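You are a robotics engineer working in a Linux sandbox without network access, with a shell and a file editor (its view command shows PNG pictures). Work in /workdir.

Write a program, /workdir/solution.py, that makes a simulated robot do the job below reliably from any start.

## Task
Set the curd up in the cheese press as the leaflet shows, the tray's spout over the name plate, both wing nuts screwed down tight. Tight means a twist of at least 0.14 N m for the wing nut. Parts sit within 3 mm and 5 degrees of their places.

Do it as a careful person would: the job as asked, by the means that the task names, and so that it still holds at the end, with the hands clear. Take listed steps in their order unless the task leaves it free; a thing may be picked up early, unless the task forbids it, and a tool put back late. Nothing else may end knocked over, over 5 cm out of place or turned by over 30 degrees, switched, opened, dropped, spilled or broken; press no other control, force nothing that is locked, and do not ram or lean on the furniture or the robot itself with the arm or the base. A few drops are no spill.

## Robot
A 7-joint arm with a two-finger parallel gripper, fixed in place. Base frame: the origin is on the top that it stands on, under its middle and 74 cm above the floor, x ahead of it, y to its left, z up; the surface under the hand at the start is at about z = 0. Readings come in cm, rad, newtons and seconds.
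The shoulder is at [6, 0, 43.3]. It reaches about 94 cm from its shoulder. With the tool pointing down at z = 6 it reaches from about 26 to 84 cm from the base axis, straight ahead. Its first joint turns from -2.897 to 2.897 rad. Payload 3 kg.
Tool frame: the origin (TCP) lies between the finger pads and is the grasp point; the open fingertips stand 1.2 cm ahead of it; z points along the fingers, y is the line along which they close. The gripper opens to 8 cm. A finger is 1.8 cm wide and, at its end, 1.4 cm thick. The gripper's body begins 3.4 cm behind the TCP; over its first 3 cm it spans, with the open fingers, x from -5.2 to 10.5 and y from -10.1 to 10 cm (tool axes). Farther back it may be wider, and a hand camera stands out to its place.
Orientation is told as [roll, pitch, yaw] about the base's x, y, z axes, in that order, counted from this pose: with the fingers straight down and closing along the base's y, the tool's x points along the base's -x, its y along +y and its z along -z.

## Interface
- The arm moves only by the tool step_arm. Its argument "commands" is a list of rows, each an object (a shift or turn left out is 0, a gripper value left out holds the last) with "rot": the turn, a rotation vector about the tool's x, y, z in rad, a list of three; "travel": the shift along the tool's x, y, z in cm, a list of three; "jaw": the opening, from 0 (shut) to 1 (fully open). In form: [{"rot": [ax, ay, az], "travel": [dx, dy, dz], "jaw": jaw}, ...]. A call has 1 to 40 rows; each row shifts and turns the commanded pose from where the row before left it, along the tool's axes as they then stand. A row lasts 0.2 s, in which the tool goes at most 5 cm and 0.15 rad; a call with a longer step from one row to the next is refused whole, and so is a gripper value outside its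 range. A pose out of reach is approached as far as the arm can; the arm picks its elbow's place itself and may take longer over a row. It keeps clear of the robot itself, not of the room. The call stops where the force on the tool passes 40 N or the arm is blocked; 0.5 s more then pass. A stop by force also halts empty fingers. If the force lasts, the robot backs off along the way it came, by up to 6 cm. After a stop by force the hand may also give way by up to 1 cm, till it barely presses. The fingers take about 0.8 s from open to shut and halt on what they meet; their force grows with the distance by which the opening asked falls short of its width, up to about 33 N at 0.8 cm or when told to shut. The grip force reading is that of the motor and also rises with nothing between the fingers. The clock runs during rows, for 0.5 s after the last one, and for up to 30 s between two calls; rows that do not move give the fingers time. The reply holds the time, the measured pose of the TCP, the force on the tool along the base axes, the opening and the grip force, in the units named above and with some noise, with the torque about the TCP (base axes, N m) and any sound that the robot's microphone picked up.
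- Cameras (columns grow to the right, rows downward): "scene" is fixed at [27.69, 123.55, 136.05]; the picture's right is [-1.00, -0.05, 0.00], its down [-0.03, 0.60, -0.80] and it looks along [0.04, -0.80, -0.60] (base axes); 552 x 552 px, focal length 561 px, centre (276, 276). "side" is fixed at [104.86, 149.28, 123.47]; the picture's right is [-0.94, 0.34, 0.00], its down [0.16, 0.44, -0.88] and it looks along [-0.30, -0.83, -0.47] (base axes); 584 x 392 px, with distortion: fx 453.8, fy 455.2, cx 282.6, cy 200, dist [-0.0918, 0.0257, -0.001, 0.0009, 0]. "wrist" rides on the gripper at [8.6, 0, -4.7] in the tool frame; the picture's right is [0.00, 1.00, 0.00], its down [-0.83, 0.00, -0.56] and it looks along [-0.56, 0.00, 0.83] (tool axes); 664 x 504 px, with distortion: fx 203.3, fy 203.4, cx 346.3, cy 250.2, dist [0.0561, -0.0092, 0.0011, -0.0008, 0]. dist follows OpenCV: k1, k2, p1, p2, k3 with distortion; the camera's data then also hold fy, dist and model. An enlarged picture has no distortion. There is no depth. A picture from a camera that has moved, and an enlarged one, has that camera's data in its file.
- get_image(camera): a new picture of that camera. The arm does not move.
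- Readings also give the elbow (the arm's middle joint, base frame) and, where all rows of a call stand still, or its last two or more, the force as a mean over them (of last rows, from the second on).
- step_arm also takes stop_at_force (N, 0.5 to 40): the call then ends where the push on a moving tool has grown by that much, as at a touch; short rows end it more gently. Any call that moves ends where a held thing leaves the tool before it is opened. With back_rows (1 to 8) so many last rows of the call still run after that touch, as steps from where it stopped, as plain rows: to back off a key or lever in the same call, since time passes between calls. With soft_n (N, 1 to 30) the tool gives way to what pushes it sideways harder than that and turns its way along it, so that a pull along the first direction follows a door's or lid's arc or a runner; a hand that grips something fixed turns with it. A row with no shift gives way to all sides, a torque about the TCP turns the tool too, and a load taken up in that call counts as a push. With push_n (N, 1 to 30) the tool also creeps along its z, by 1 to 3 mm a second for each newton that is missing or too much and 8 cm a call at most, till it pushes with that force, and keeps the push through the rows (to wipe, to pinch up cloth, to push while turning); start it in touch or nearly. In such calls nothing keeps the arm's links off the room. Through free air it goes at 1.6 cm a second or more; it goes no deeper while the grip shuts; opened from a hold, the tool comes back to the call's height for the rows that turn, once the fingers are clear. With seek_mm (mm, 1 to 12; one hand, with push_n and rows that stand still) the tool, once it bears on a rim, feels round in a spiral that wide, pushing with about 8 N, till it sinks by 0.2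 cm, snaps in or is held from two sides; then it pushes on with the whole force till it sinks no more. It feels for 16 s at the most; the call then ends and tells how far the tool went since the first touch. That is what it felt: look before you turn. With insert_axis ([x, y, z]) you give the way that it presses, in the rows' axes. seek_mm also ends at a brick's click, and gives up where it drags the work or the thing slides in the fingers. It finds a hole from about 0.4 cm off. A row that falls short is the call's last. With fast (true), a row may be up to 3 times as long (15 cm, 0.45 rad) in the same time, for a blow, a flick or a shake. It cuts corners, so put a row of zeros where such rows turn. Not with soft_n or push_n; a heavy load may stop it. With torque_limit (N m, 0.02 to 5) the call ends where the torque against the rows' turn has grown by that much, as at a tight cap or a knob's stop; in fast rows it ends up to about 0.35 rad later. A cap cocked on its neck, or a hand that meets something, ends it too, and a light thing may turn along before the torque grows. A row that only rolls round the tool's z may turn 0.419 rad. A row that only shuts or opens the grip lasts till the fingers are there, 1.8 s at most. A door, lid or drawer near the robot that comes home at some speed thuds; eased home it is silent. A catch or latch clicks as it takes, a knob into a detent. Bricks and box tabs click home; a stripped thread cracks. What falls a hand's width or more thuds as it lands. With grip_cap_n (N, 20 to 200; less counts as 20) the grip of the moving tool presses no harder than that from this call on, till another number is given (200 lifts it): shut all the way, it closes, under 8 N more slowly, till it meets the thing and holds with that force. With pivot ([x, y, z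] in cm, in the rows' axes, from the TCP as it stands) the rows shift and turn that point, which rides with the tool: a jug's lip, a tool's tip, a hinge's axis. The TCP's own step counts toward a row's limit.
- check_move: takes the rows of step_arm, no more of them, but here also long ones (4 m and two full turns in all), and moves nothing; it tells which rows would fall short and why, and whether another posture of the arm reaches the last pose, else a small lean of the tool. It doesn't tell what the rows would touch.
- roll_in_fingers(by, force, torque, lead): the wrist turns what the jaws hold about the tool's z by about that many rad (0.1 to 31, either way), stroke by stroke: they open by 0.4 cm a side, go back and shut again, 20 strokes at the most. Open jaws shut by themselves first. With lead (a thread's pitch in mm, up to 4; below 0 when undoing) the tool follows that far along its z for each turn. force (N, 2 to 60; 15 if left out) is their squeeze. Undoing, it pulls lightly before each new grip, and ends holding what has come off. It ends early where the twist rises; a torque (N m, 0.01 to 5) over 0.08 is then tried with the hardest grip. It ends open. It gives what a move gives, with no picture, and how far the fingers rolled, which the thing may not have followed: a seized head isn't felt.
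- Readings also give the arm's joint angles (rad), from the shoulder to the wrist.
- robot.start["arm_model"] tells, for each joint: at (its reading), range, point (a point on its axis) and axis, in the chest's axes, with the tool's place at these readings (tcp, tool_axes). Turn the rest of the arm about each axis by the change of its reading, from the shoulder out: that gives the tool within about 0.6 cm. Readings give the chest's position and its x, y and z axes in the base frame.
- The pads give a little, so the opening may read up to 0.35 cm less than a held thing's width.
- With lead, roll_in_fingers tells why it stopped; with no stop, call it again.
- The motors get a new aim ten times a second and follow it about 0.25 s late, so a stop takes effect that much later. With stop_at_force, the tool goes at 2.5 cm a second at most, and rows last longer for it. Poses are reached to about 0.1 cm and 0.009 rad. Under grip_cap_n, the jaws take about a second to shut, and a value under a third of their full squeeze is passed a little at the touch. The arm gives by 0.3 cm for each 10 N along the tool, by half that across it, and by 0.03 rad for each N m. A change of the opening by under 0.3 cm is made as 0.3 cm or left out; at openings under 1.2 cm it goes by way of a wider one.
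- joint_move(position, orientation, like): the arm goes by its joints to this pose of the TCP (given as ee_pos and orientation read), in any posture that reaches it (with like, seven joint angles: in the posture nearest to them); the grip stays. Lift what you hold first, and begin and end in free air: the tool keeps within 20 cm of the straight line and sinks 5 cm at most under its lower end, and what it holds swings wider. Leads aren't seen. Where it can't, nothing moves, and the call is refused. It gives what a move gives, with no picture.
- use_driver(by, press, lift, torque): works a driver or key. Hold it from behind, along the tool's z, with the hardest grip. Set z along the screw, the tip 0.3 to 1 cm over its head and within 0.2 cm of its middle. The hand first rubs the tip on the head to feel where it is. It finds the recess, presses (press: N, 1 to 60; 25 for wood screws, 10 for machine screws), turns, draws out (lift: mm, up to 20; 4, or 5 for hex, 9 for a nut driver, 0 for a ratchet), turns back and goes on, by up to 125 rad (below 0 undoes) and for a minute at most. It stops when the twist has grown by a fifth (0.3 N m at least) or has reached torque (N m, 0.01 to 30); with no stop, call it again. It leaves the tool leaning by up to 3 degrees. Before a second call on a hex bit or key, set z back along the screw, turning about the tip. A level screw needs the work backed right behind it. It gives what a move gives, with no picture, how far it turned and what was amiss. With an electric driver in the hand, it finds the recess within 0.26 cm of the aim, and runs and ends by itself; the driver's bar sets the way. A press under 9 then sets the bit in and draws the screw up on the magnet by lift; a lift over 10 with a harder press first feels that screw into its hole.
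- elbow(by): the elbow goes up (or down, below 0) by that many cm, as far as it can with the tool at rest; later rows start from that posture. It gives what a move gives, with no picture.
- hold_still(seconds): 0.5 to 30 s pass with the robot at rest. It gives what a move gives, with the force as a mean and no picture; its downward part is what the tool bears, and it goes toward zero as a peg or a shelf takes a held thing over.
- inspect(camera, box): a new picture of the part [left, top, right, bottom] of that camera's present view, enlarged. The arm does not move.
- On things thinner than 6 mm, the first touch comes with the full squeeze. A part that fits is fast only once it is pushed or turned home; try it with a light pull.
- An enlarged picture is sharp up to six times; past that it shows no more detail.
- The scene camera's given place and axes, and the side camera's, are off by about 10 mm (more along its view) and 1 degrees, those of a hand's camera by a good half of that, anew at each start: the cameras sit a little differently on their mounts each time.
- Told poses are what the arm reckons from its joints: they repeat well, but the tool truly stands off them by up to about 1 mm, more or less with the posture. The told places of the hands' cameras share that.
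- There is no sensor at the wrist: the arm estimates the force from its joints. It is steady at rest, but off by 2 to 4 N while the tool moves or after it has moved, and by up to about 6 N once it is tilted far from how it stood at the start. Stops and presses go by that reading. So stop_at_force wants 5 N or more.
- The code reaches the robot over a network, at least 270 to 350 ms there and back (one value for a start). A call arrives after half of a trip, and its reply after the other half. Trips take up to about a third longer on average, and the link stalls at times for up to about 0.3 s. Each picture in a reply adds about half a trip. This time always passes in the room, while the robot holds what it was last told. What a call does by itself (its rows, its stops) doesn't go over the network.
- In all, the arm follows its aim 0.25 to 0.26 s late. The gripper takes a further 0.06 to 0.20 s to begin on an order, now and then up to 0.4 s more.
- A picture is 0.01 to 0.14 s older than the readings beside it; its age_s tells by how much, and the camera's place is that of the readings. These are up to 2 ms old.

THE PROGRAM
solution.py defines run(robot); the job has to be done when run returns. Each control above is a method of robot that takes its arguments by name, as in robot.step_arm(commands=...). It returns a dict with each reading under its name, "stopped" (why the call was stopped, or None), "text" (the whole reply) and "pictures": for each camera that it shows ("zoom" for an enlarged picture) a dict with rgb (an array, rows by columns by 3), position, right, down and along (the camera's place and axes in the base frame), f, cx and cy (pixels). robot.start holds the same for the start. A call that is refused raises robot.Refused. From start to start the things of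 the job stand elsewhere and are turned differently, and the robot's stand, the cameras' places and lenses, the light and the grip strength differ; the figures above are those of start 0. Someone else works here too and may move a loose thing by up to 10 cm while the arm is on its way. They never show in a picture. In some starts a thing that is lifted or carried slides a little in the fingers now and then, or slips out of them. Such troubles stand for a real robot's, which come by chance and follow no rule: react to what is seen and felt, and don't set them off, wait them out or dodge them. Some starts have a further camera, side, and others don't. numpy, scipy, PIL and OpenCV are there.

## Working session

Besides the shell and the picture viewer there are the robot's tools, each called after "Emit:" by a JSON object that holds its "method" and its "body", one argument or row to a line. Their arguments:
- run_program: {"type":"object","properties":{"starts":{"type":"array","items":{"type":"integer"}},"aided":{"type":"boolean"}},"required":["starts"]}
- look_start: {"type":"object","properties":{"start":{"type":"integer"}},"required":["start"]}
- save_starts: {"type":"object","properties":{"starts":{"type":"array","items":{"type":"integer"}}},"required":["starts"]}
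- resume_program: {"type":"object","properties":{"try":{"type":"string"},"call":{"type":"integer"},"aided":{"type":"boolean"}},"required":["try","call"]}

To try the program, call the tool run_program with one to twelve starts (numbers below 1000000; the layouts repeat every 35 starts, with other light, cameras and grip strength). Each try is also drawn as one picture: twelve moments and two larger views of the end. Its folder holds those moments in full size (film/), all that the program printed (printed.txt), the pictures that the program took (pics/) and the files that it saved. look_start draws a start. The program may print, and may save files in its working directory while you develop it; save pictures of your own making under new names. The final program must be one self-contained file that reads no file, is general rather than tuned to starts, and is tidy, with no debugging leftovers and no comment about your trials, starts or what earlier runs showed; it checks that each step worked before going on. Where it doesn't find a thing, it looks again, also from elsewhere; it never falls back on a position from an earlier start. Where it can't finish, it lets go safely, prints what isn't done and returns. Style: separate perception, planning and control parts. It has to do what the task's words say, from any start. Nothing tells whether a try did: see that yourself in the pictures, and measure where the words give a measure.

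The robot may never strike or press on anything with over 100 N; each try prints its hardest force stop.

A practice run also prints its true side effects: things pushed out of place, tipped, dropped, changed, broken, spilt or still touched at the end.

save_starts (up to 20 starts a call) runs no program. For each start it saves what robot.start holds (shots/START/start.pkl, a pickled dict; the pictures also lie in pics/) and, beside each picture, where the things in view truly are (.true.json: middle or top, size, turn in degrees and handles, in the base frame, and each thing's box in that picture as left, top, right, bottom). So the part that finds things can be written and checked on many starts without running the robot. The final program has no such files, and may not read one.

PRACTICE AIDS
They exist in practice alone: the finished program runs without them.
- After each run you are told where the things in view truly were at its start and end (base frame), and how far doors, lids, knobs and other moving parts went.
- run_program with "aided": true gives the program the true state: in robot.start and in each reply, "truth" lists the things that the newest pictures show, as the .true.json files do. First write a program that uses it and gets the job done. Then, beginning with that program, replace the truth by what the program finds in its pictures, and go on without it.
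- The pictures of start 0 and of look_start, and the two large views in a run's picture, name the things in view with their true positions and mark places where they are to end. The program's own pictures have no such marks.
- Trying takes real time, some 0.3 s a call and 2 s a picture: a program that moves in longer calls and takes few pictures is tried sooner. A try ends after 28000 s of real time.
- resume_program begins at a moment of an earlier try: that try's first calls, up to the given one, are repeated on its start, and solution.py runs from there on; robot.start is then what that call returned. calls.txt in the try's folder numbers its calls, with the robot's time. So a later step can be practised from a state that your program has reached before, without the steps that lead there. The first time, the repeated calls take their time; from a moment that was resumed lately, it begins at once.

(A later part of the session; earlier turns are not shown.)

Emit:
{"method": "run_program", "body": {
  "starts": [61,62,63,64,65,66,67,68,69,89]
}}

```text
start 61: the program ran to its end; ended at 1532 s after 867 calls; force stops 0; side effects: none; picture: runs/031_start61/film.png
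truly, at the start (base frame, cm): whey tray middle [72.3, 14.6, 2.3], turned -135.0 degrees; drained curd middle [67.7, 29.1, 3.6], turned 71.0 degrees; cheese mould middle [61.3, 20.7, 4.5], turned -133.0 degrees; follower disc middle [60.7, 39.3, 2.6], turned -93.0 degrees; pressure block middle [41.5, -23.1, 2.6], turned -52.0 degrees; press crossbar middle [42.6, 18.0, 1.9], turned -155.0 degrees; press spring middle [61.6, -2.9, 2.6], turned 7.0 degrees; thick washer middle [42.1, -7.4, 2.3], turned -135.0 degrees; press spring middle [54.5, -10.4, 2.6], turned -96.0 degrees; thick washer middle [37.1, -12.4, 2.3], turned -135.0 degrees; wing nut middle [48.2, 13.2, 2.1], turned 44.0 degrees; wing nut middle [29.0, -7.1, 2.3], turned -135.0 degrees
truly, at the end (base frame, cm): whey tray middle [52.6, 6.2, 4.8], turned -135.0 degrees; drained curd middle [53.4, 5.3, 6.5], turned -128.0 degrees; cheese mould middle [53.6, 5.3, 7.4], turned -76.0 degrees; follower disc middle [53.5, 5.3, 10.5], turned 154.0 degrees; pressure block middle [53.5, 5.3, 11.3], turned 33.0 degrees; press crossbar middle [53.5, 5.4, 13.4], turned -135.0 degrees; press spring middle [47.4, -0.6, 15.5], turned 26.0 degrees; press spring middle [59.5, 11.3, 15.5], turned -114.0 degrees; wing nut middle [59.4, 11.3, 18.7], turned -10.0 degrees; wing nut middle [29.0, -7.1, 2.3], turned -135.0 degrees; cheese press bed middle [53.4, 5.3, 9.7], turned -135.0 degrees; grey dairy board middle [52.0, 6.7, 1.3], turned -135.0 degrees; yellow t-shirt middle [61.0, -25.0, 3.2], its own corners (two of the hem, then the upper outer ends) [[56.5, -20.9, 0.2], [60.7, -24.3, 0.1], [56.3, -34.5, 0.1], [63.0, -15.9, 0.1]], the middle of its top edge [66.3, -31.5, 0.3], 19% lying open; folded green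 t-shirt middle [37.1, -47.1, 3.1], turned 46.0 degrees; folded blue t-shirt middle [36.1, -46.6, 1.0], turned 44.0 degrees

start 62: the program ran to its end; ended at 1777 s after 942 calls; force stops 0; side effects: none; picture: runs/031_start62/film.png
truly, at the start (base frame, cm): whey tray middle [31.7, 62.0, 2.3], turned -164.0 degrees; drained curd middle [35.2, 75.1, 3.6], turned -127.0 degrees; cheese mould middle [13.1, 56.4, 4.5], turned 99.0 degrees; follower disc middle [12.7, 77.0, 2.4], turned -15.0 degrees; pressure block middle [40.4, 10.0, 2.6], turned -152.0 degrees; press crossbar middle [16.9, 40.2, 1.9], turned -98.0 degrees; press spring middle [38.3, 22.0, 2.6], turned 32.0 degrees; thick washer middle [30.0, 24.5, 2.3], turned -90.0 degrees; press spring middle [45.0, 30.6, 0.8], turned 91.0 degrees; thick washer middle [30.0, 17.5, 2.3], turned -90.0 degrees; wing nut middle [22.3, 6.7, 1.0], turned 104.0 degrees; wing nut middle [20.5, 15.5, 2.3], turned -90.0 degrees; cheese press bed middle [29.0, 41.5, 9.7], turned -90.0 degrees; grey dairy board middle [27.0, 41.5, 1.3], turned -90.0 degrees; yellow t-shirt middle [55.8, 25.5, 3.2], its own corners (two of the hem, then the upper outer ends) [[49.7, 25.2, 0.2], [55.1, 25.7, 0.1], [59.2, 15.4, 0.1], [50.8, 33.3, 0.1]], the middle of its top edge [64.1, 24.6, 0.3], 19% lying open; cheese press leaflet middle [57.8, 62.1, 13.3], turned -93.0 degrees
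truly, at the end (base frame, cm): whey tray middle [27.8, 41.5, 4.8], turned -90.0 degrees; drained curd middle [29.1, 41.5, 6.5], turned 50.0 degrees; cheese mould middle [29.0, 41.6, 7.4], turned 38.0 degrees; follower disc middle [29.1, 41.6, 10.5], turned 117.0 degrees; pressure block middle [29.1, 41.6, 11.3], turned 42.0 degrees; press crossbar middle [29.0, 41.5, 13.4], turned 90.0 degrees; press spring middle [29.1, 50.0, 15.5], turned 58.0 degrees; thick washer middle [28.9, 33.0, 17.1], turned -122.0 degrees; press spring middle [29.0, 33.0, 15.5], turned 36.0 degrees; thick washer middle [29.1, 50.0, 17.1], turned 93.0 degrees; wing nut middle [29.0, 33.0, 18.5], turned -91.0 degrees; wing nut middle [29.1, 50.0, 18.5], turned -80.0 degrees; cheese press bed middle [29.0, 41.5, 9.7], turned -90.0 degrees; grey dairy board middle [27.0, 41.5, 1.3], turned -90.0 degrees; cheese press leaflet middle [57.8, 62.1, 13.3], turned -93.0 degrees

start 63: the program ran to its end; ended at 1133 s after 614 calls; force stops 0; side effects: none; picture: runs/031_start63/film.png
truly, at the start (base frame, cm): whey tray middle [40.8, 56.5, 2.3], turned -90.0 degrees; drained curd middle [40.2, 69.5, 3.6], turned 178.0 degrees; cheese mould middle [18.5, 54.2, 4.5], turned -29.0 degrees; follower disc middle [16.2, 67.1, 2.8], turned -23.0 degrees; pressure block middle [51.2, 6.2, 1.8], turned 98.0 degrees; press crossbar middle [16.2, 39.9, 1.9], turned 136.0 degrees; press spring middle [46.9, 31.3, 2.6], turned 148.0 degrees; thick washer middle [35.0, 19.5, 2.3], turned -90.0 degrees; press spring middle [46.4, 17.9, 2.6], turned -14.0 degrees; thick washer middle [35.0, 12.5, 2.3], turned -90.0 degrees; wing nut middle [30.3, 10.6, 2.1], turned 90.0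 degrees; wing nut middle [25.5, 10.5, 2.3], turned -90.0 degrees; yellow t-shirt middle [60.8, 20.5, 3.2], its own corners (two of the hem, then the upper outer ends) [[54.7, 20.2, 0.2], [60.1, 20.7, 0.1], [64.2, 10.4, 0.1], [55.8, 28.3, 0.1]], the middle of its top edge [69.1, 19.6, 0.3], 19% lying open; cheese press bed middle [34.0, 36.5, 9.7], turned -90.0 degrees; grey dairy board middle [32.0, 36.5, 1.3], turned -90.0 degrees; folded green t-shirt middle [59.5, -12.0, 3.1], turned 91.0 degrees
truly, at the end (base frame, cm): whey tray middle [32.9, 36.5, 4.8], turned -90.0 degrees; drained curd middle [34.0, 36.5, 6.5], turned 57.0 degrees; cheese mould middle [34.1, 36.6, 7.4], turned -150.0 degrees; follower disc middle [34.0, 36.6, 10.5], turned -40.0 degrees; pressure block middle [51.2, 6.2, 1.8], turned 98.0 degrees; press crossbar middle [16.2, 39.9, 1.9], turned 136.0 degrees; press spring middle [46.9, 31.3, 2.6], turned 148.0 degrees; thick washer middle [35.0, 19.5, 2.3], turned -90.0 degrees; press spring middle [46.4, 17.9, 2.6], turned -14.0 degrees; thick washer middle [35.0, 12.5, 2.3], turned -90.0 degrees; wing nut middle [30.3, 10.8, 2.0], turned 90.0 degrees; wing nut middle [25.5, 10.5, 2.3], turned -90.0 degrees; yellow t-shirt middle [60.8, 20.5, 3.2], its own corners (two of the hem, then the upper outer ends) [[54.7, 20.2, 0.2], [60.1, 20.7, 0.1], [64.2, 10.4, 0.1], [55.8, 28.3, 0.1]], the middle of its top edge [69.1, 19.6, 0.3], 19% lying open; folded green t-shirt middle [59.5, -12.0, 3.1], turned 91.0 degrees; folded blue t-shirt middle [58.5, -12.4, 1.0], turned 89.0 degrees

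start 64: the program ran to its end; ended at 1539 s after 843 calls; force stops 0; side effects: none; picture: runs/031_start64/film.png
truly, at the start (base frame, cm): whey tray middle [35.8, 61.5, 2.3], turned -90.0 degrees; drained curd middle [29.7, 74.7, 3.6], turned 119.0 degrees; cheese mould middle [21.7, 61.8, 4.5], turned -179.0 degrees; follower disc middle [13.6, 71.2, 2.8], turned -156.0 degrees; pressure block middle [45.0, 9.3, 2.0], turned -162.0 degrees; press crossbar middle [8.9, 51.9, 1.3], turned 95.0 degrees; press spring middle [41.3, 30.9, 2.6], turned -170.0 degrees; thick washer middle [30.0, 24.5, 2.3], turned -90.0 degrees; press spring middle [44.8, 45.3, 0.8], turned -90.0 degrees; thick washer middle [30.0, 17.5, 2.3], turned -90.0 degrees; wing nut middle [37.5, 8.5, 2.0], turned 38.0 degrees; wing nut middle [20.5, 15.5, 2.3], turned -90.0 degrees; cheese press bed middle [29.0, 41.5, 9.7], turned -90.0 degrees; grey dairy board middle [27.0, 41.5, 1.3], turned -90.0 degrees
truly, at the end (base frame, cm): whey tray middle [27.9, 41.5, 4.8], turned -90.0 degrees; drained curd middle [29.0, 41.5, 6.5], turned -89.0 degrees; cheese mould middle [29.1, 41.5, 7.4], turned -43.0 degrees; follower disc middle [29.1, 41.6, 10.5], turned 72.0 degrees; pressure block middle [29.1, 41.6, 11.3], turned 78.0 degrees; press crossbar middle [29.0, 41.4, 13.4], turned 90.0 degrees; press spring middle [29.0, 49.9, 15.5], turned 69.0 degrees; thick washer middle [29.0, 33.0, 17.1], turned -178.0 degrees; press spring middle [29.0, 32.9, 15.5], turned 82.0 degrees; thick washer middle [29.0, 50.0, 17.1], turned -167.0 degrees; wing nut middle [29.0, 33.0, 18.5], turned -91.0 degrees; wing nut middle [29.0, 50.0, 18.5], turned -1.0 degrees; cheese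 press bed middle [29.0, 41.5, 9.7], turned -90.0 degrees; grey dairy board middle [27.0, 41.5, 1.3], turned -90.0 degrees; cheese press leaflet middle [58.8, 58.7, 13.3], turned -89.0 degrees

start 65: the program ran to its end; ended at 1889 s after 1025 calls; force stops 0; side effects: none; picture: runs/031_start65/film.png
truly, at the start (base frame, cm): whey tray middle [40.8, 56.5, 2.3], turned -90.0 degrees; drained curd middle [36.8, 66.5, 3.6], turned -80.0 degrees; cheese mould middle [21.7, 57.7, 4.5], turned -137.0 degrees; follower disc middle [14.1, 69.3, 2.3], turned 59.0 degrees; pressure block middle [46.8, 6.3, 2.6], turned 165.0 degrees; press crossbar middle [17.9, 34.4, 1.9], turned 43.0 degrees; press spring middle [46.6, 32.8, 2.6], turned -165.0 degrees; thick washer middle [35.0, 19.5, 2.3], turned -90.0 degrees; press spring middle [45.5, 43.0, 2.6], turned -88.0 degrees; thick washer middle [35.0, 12.5, 2.3], turned -90.0 degrees; wing nut middle [37.6, 7.7, 2.1], turned -4.0 degrees; wing nut middle [26.5, 7.2, 2.1], turned 160.0 degrees; cheese press bed middle [34.0, 36.5, 9.7], turned -90.0 degrees; grey dairy board middle [32.0, 36.5, 1.3], turned -90.0 degrees
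truly, at the end (base frame, cm): whey tray middle [32.9, 36.5, 4.8], turned -90.0 degrees; drained curd middle [34.2, 36.6, 6.5], turned 109.0 degrees; cheese mould middle [34.1, 36.5, 7.4], turned -115.0 degrees; follower disc middle [34.0, 36.5, 10.5], turned 101.0 degrees; pressure block middle [34.0, 36.6, 11.3], turned 44.0 degrees; press crossbar middle [34.1, 36.5, 13.4], turned 90.0 degrees; press spring middle [34.0, 28.0, 15.5], turned -155.0 degrees; thick washer middle [34.0, 28.0, 17.1], turned -9.0 degrees; press spring middle [34.0, 45.0, 15.5], turned 7.0 degrees; thick washer middle [34.0, 45.0, 17.1], turned -105.0 degrees; wing nut middle [34.0, 28.0, 18.5], turned 179.0 degrees; wing nut middle [34.0, 45.0, 18.5], turned 180.0 degrees; cheese press bed middle [34.0, 36.5, 9.7], turned -90.0 degrees; grey dairy board middle [32.0, 36.5, 1.3], turned -90.0 degrees; cheese press leaflet middle [61.8, 54.1, 13.3], turned -89.0 degrees

start 66: the program ran to its end; ended at 1362 s after 757 calls; force stops 0; side effects: none; picture: runs/031_start66/film.png
truly, at the start (base frame, cm): whey tray middle [40.8, 61.5, 2.3], turned -90.0 degrees; drained curd middle [34.0, 72.2, 3.6], turned 35.0 degrees; cheese mould middle [26.7, 58.9, 4.5], turned 11.0 degrees; follower disc middle [13.4, 67.7, 2.2], turned 8.0 degrees; pressure block middle [47.8, 15.7, 2.6], turned 55.0 degrees; press crossbar middle [16.1, 42.7, 1.9], turned -167.0 degrees; press spring middle [45.4, 45.6, 2.6], turned 178.0 degrees; thick washer middle [35.0, 24.5, 2.3], turned -90.0 degrees; press spring middle [30.5, 26.6, 2.6], turned 146.0 degrees; thick washer middle [35.0, 17.5, 2.3], turned -90.0 degrees; wing nut middle [29.1, 9.0, 2.0], turned 64.0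 degrees; wing nut middle [25.5, 15.5, 2.3], turned -90.0 degrees; yellow t-shirt middle [60.8, 25.5, 3.2], its own corners (two of the hem, then the upper outer ends) [[54.7, 25.2, 0.2], [60.1, 25.7, 0.1], [64.2, 15.4, 0.1], [55.8, 33.3, 0.1]], the middle of its top edge [69.1, 24.6, 0.3], 19% lying open; cheese press bed middle [34.0, 41.5, 9.7], turned -90.0 degrees; grey dairy board middle [32.0, 41.5, 1.3], turned -90.0 degrees
truly, at the end (base frame, cm): whey tray middle [32.9, 41.5, 4.8], turned -90.0 degrees; drained curd middle [34.0, 41.5, 6.5], turned 89.0 degrees; cheese mould middle [33.9, 41.5, 7.4], turned 155.0 degrees; follower disc middle [34.0, 41.5, 10.5], turned -36.0 degrees; pressure block middle [33.9, 41.5, 11.3], turned -19.0 degrees; press crossbar middle [34.0, 41.6, 13.4], turned 90.0 degrees; thick washer middle [34.1, 33.0, 17.1], turned -12.0 degrees; press spring middle [34.0, 33.1, 15.5], turned -23.0 degrees; thick washer middle [34.0, 50.0, 17.1], turned -119.0 degrees; wing nut middle [29.1, 9.0, 2.0], turned 64.0 degrees; wing nut middle [28.6, 17.8, 2.3], turned -65.0 degrees; cheese press bed middle [34.0, 41.5, 9.7], turned -90.0 degrees; grey dairy board middle [32.0, 41.5, 1.3], turned -90.0 degrees; yellow t-shirt middle [60.8, 25.5, 3.2], its own corners (two of the hem, then the upper outer ends) [[54.7, 25.2, 0.2], [60.1, 25.7, 0.1], [64.2, 15.4, 0.1], [55.8, 33.3, 0.1]], the middle of its top edge [69.1, 24.6, 0.3], 19% lying open; folded green t-shirt middle [59.5, -7.0, 3.1], turned 91.0 degrees

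start 67: the program ran to its end; ended at 1158 s after 664 calls; force stops 0; side effects: none; picture: runs/031_start67/film.png
truly, at the start (base frame, cm): whey tray middle [35.8, 63.8, 2.3], turned -170.0 degrees; drained curd middle [27.0, 77.0, 3.2], turned 178.0 degrees; cheese mould middle [23.5, 59.2, 4.5], turned -74.0 degrees; follower disc middle [10.1, 74.6, 2.5], turned -144.0 degrees; pressure block middle [40.6, 12.6, 2.6], turned 142.0 degrees; press crossbar middle [10.0, 40.4, 1.6], turned -83.0 degrees; press spring middle [24.6, 21.3, 2.6], turned -8.0 degrees; thick washer middle [30.0, 24.5, 2.3], turned -90.0 degrees; press spring middle [42.5, 46.0, 2.6], turned -148.0 degrees; thick washer middle [30.0, 17.5, 2.3], turned -90.0 degrees; wing nut middle [30.7, 11.5, 2.1], turned 61.0 degrees; wing nut middle [21.5, 12.4, 2.1], turned 147.0 degrees; cheese press bed middle [29.0, 41.5, 9.7], turned -90.0 degrees; grey dairy board middle [27.0, 41.5, 1.3], turned -90.0 degrees
truly, at the end (base frame, cm): whey tray middle [27.8, 41.6, 4.8], turned -90.0 degrees; drained curd middle [29.1, 41.6, 6.5], turned -92.0 degrees; cheese mould middle [29.1, 41.6, 7.4], turned 104.0 degrees; follower disc middle [29.1, 41.6, 10.5], turned 160.0 degrees; pressure block middle [29.2, 41.5, 11.3], turned 154.0 degrees; press crossbar middle [28.9, 41.5, 13.4], turned -90.0 degrees; press spring middle [22.9, 21.5, 2.6], turned -18.0 degrees; thick washer middle [30.0, 24.5, 2.3], turned -90.0 degrees; press spring middle [29.1, 50.0, 15.5], turned -42.0 degrees; thick washer middle [30.0, 17.5, 2.3], turned -90.0 degrees; wing nut middle [30.9, 11.7, 2.0], turned 61.0 degrees; wing nut middle [21.3, 12.5, 2.0], turned 147.0 degrees; cheese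 press bed middle [29.0, 41.5, 9.7], turned -90.0 degrees; grey dairy board middle [27.0, 41.5, 1.3], turned -90.0 degrees; yellow t-shirt middle [55.8, 25.5, 3.2], its own corners (two of the hem, then the upper outer ends) [[49.7, 25.2, 0.2], [55.1, 25.7, 0.1], [59.2, 15.4, 0.1], [50.8, 33.3, 0.1]], the middle of its top edge [64.1, 24.6, 0.3], 19% lying open

start 68: the program ran to its end; ended at 1681 s after 938 calls; force stops 0; side effects: cp curd broken; picture: runs/031_start68/film.png
truly, at the start (base frame, cm): whey tray middle [72.5, 20.5, 2.3], turned 55.0 degrees; drained curd middle [80.3, 32.3, 3.6], turned -150.0 degrees; cheese mould middle [55.8, 32.0, 4.5], turned 142.0 degrees; follower disc middle [73.7, 42.6, 2.4], turned 130.0 degrees; pressure block middle [44.6, -18.9, 2.6], turned 73.0 degrees; press crossbar middle [41.7, 17.4, 1.9], turned -134.0 degrees; press spring middle [64.1, -6.1, 1.4], turned 173.0 degrees; thick washer middle [45.6, -3.9, 2.3], turned -135.0 degrees; press spring middle [43.7, -0.6, 2.6], turned -158.0 degrees; thick washer middle [40.7, -8.8, 2.3], turned -135.0 degrees; wing nut middle [37.6, -11.4, 2.1], turned -42.0 degrees; wing nut middle [32.5, -3.5, 2.3], turned -135.0 degrees; yellow t-shirt middle [64.5, -21.4, 3.2], its own corners (two of the hem, then the upper outer ends) [[60.1, -17.3, 0.2], [64.2, -20.7, 0.1], [59.8, -30.9, 0.1], [66.5, -12.4, 0.1]], the middle of its top edge [69.8, -28.0, 0.3], 19% lying open; folded green t-shirt middle [40.7, -43.5, 3.1], turned 46.0 degrees; folded blue t-shirt middle [39.7, -43.1, 1.0], turned 44.0 degrees; cheese press bed middle [56.9, 8.8, 9.7], turned -135.0 degrees
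truly, at the end (base frame, cm): whey tray middle [56.1, 9.7, 4.8], turned -135.0 degrees; drained curd middle [57.2, 8.9, 6.5], turned 93.0 degrees; cheese mould middle [56.9, 8.9, 7.4], turned 24.0 degrees; follower disc middle [57.0, 8.9, 10.5], turned 162.0 degrees; pressure block middle [57.0, 8.9, 11.3], turned -58.0 degrees; press crossbar middle [56.9, 8.9, 13.4], turned -135.0 degrees; press spring middle [51.0, 2.9, 15.5], turned 167.0 degrees; thick washer middle [50.9, 2.9, 17.1], turned -128.0 degrees; press spring middle [62.9, 14.9, 15.5], turned 8.0 degrees; thick washer middle [62.9, 14.9, 17.1], turned -135.0 degrees; wing nut middle [62.9, 14.9, 18.5], turned -44.0 degrees; wing nut middle [50.9, 2.8, 18.5], turned -48.0 degrees; cheese press bed middle [56.9, 8.9, 9.7], turned -135.0 degrees; grey dairy board middle [55.5, 10.3, 1.3], turned -135.0 degrees; cheese press leaflet middle [93.9, 7.9, 13.3], turned -132.0 degrees

start 69: the program ran to its end; ended at 1161 s after 683 calls; force stops 0; side effects: cp curd broken; picture: runs/031_start69/film.png
truly, at the start (base frame, cm): whey tray middle [68.8, 25.3, 2.3], turned -135.0 degrees; drained curd middle [76.4, 35.9, 3.6], turned 64.0 degrees; cheese mould middle [56.6, 35.9, 4.5], turned -132.0 degrees; follower disc middle [66.7, 52.0, 1.6], turned 26.0 degrees; pressure block middle [39.9, -13.6, 2.6], turned 174.0 degrees; press crossbar middle [40.9, 30.8, 1.9], turned -13.0 degrees; press spring middle [46.0, -10.2, 1.4], turned 18.0 degrees; thick washer middle [38.5, 3.2, 2.3], turned -135.0 degrees; press spring middle [62.8, 14.6, 2.6], turned 42.0 degrees; thick washer middle [33.6, -1.8, 2.3], turned -135.0 degrees; wing nut middle [33.6, 8.1, 2.1], turned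 9.0 degrees; wing nut middle [25.5, 3.5, 2.3], turned -135.0 degrees; cheese press bed middle [49.8, 15.9, 9.7], turned -135.0 degrees; grey dairy board middle [48.4, 17.3, 1.3], turned -135.0 degrees; yellow t-shirt middle [57.5, -14.4, 3.2], its own corners (two of the hem, then the upper outer ends) [[53.0, -10.3, 0.2], [57.2, -13.7, 0.1], [52.8, -23.9, 0.1], [59.4, -5.3, 0.1]], the middle of its top edge [62.7, -20.9, 0.3], 19% lying open; cheese press leaflet middle [82.5, 6.6, 13.3], turned -138.0 degrees
truly, at the end (base frame, cm): whey tray middle [49.0, 16.8, 4.8], turned -135.0 degrees; drained curd middle [49.8, 15.9, 6.5], turned 110.0 degrees; cheese mould middle [49.9, 15.9, 7.4], turned 53.0 degrees; follower disc middle [50.0, 16.0, 10.5], turned 166.0 degrees; pressure block middle [50.0, 16.0, 11.3], turned -2.0 degrees; press crossbar middle [49.8, 15.9, 13.4], turned -135.0 degrees; press spring middle [43.9, 10.0, 15.5], turned 106.0 degrees; thick washer middle [55.9, 21.9, 17.1], turned 151.0 degrees; press spring middle [55.9, 21.9, 15.5], turned 87.0 degrees; thick washer middle [43.9, 9.9, 17.1], turned -146.0 degrees; wing nut middle [33.0, 6.2, 2.0], turned 11.0 degrees; wing nut middle [25.5, 3.5, 2.3], turned -135.0 degrees; cheese press bed middle [49.8, 15.9, 9.7], turned -135.0 degrees; grey dairy board middle [48.4, 17.3, 1.3], turned -135.0 degrees; yellow t-shirt middle [57.5, -14.4, 3.2], its own corners (two of the hem, then the upper outer ends) [[53.0, -10.3, 0.2], [57.2, -13.7, 0.1], [52.8, -23.9, 0.1], [59.4, -5.3, 0.1]], the middle of its top edge [62.7, -20.9, 0.3], 19% lying open

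start 89: the program ran to its end; ended at 1540 s after 849 calls; force stops 0; side effects: none; picture: runs/031_start89/film.png
truly, at the start (base frame, cm): whey tray middle [40.8, 61.5, 2.3], turned -90.0 degrees; drained curd middle [30.5, 71.0, 3.6], turned -90.0 degrees; cheese mould middle [25.5, 61.8, 4.5], turned 1.0 degrees; follower disc middle [18.6, 72.3, 2.8], turned 5.0 degrees; pressure block middle [47.8, 16.7, 2.6], turned 158.0 degrees; press crossbar middle [15.0, 41.7, 1.7], turned -67.0 degrees; press spring middle [45.3, 29.0, 2.6], turned -36.0 degrees; thick washer middle [35.0, 24.5, 2.3], turned -90.0 degrees; press spring middle [50.4, 37.2, 0.8], turned 90.0 degrees; thick washer middle [35.0, 17.5, 2.3], turned -90.0 degrees; wing nut middle [23.9, 53.8, 2.1], turned 167.0 degrees; wing nut middle [26.4, 6.5, 1.0], turned 75.0 degrees; cheese press bed middle [34.0, 41.5, 9.7], turned -90.0 degrees; grey dairy board middle [32.0, 41.5, 1.3], turned -90.0 degrees
truly, at the end (base frame, cm): whey tray middle [32.9, 41.6, 4.8], turned -90.0 degrees; drained curd middle [34.0, 41.5, 6.5], turned -117.0 degrees; cheese mould middle [34.0, 41.5, 7.4], turned 32.0 degrees; follower disc middle [34.1, 41.6, 10.5], turned -29.0 degrees; pressure block middle [34.1, 41.6, 11.3], turned 113.0 degrees; press crossbar middle [34.0, 41.6, 13.4], turned -90.0 degrees; press spring middle [34.1, 50.1, 15.5], turned -78.0 degrees; thick washer middle [34.0, 50.0, 17.1], turned -135.0 degrees; press spring middle [34.0, 33.1, 15.5], turned 8.0 degrees; thick washer middle [34.0, 33.0, 17.1], turned 10.0 degrees; wing nut middle [34.1, 50.0, 18.5], turned -167.0 degrees; wing nut middle [34.0, 33.0, 18.5], turned 177.0 degrees; cheese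 press bed middle [34.0, 41.5, 9.7], turned -90.0 degrees; grey dairy board middle [32.0, 41.5, 1.3], turned -90.0 degrees; cheese press leaflet middle [62.9, 64.8, 13.3], turned -85.0 degrees
```

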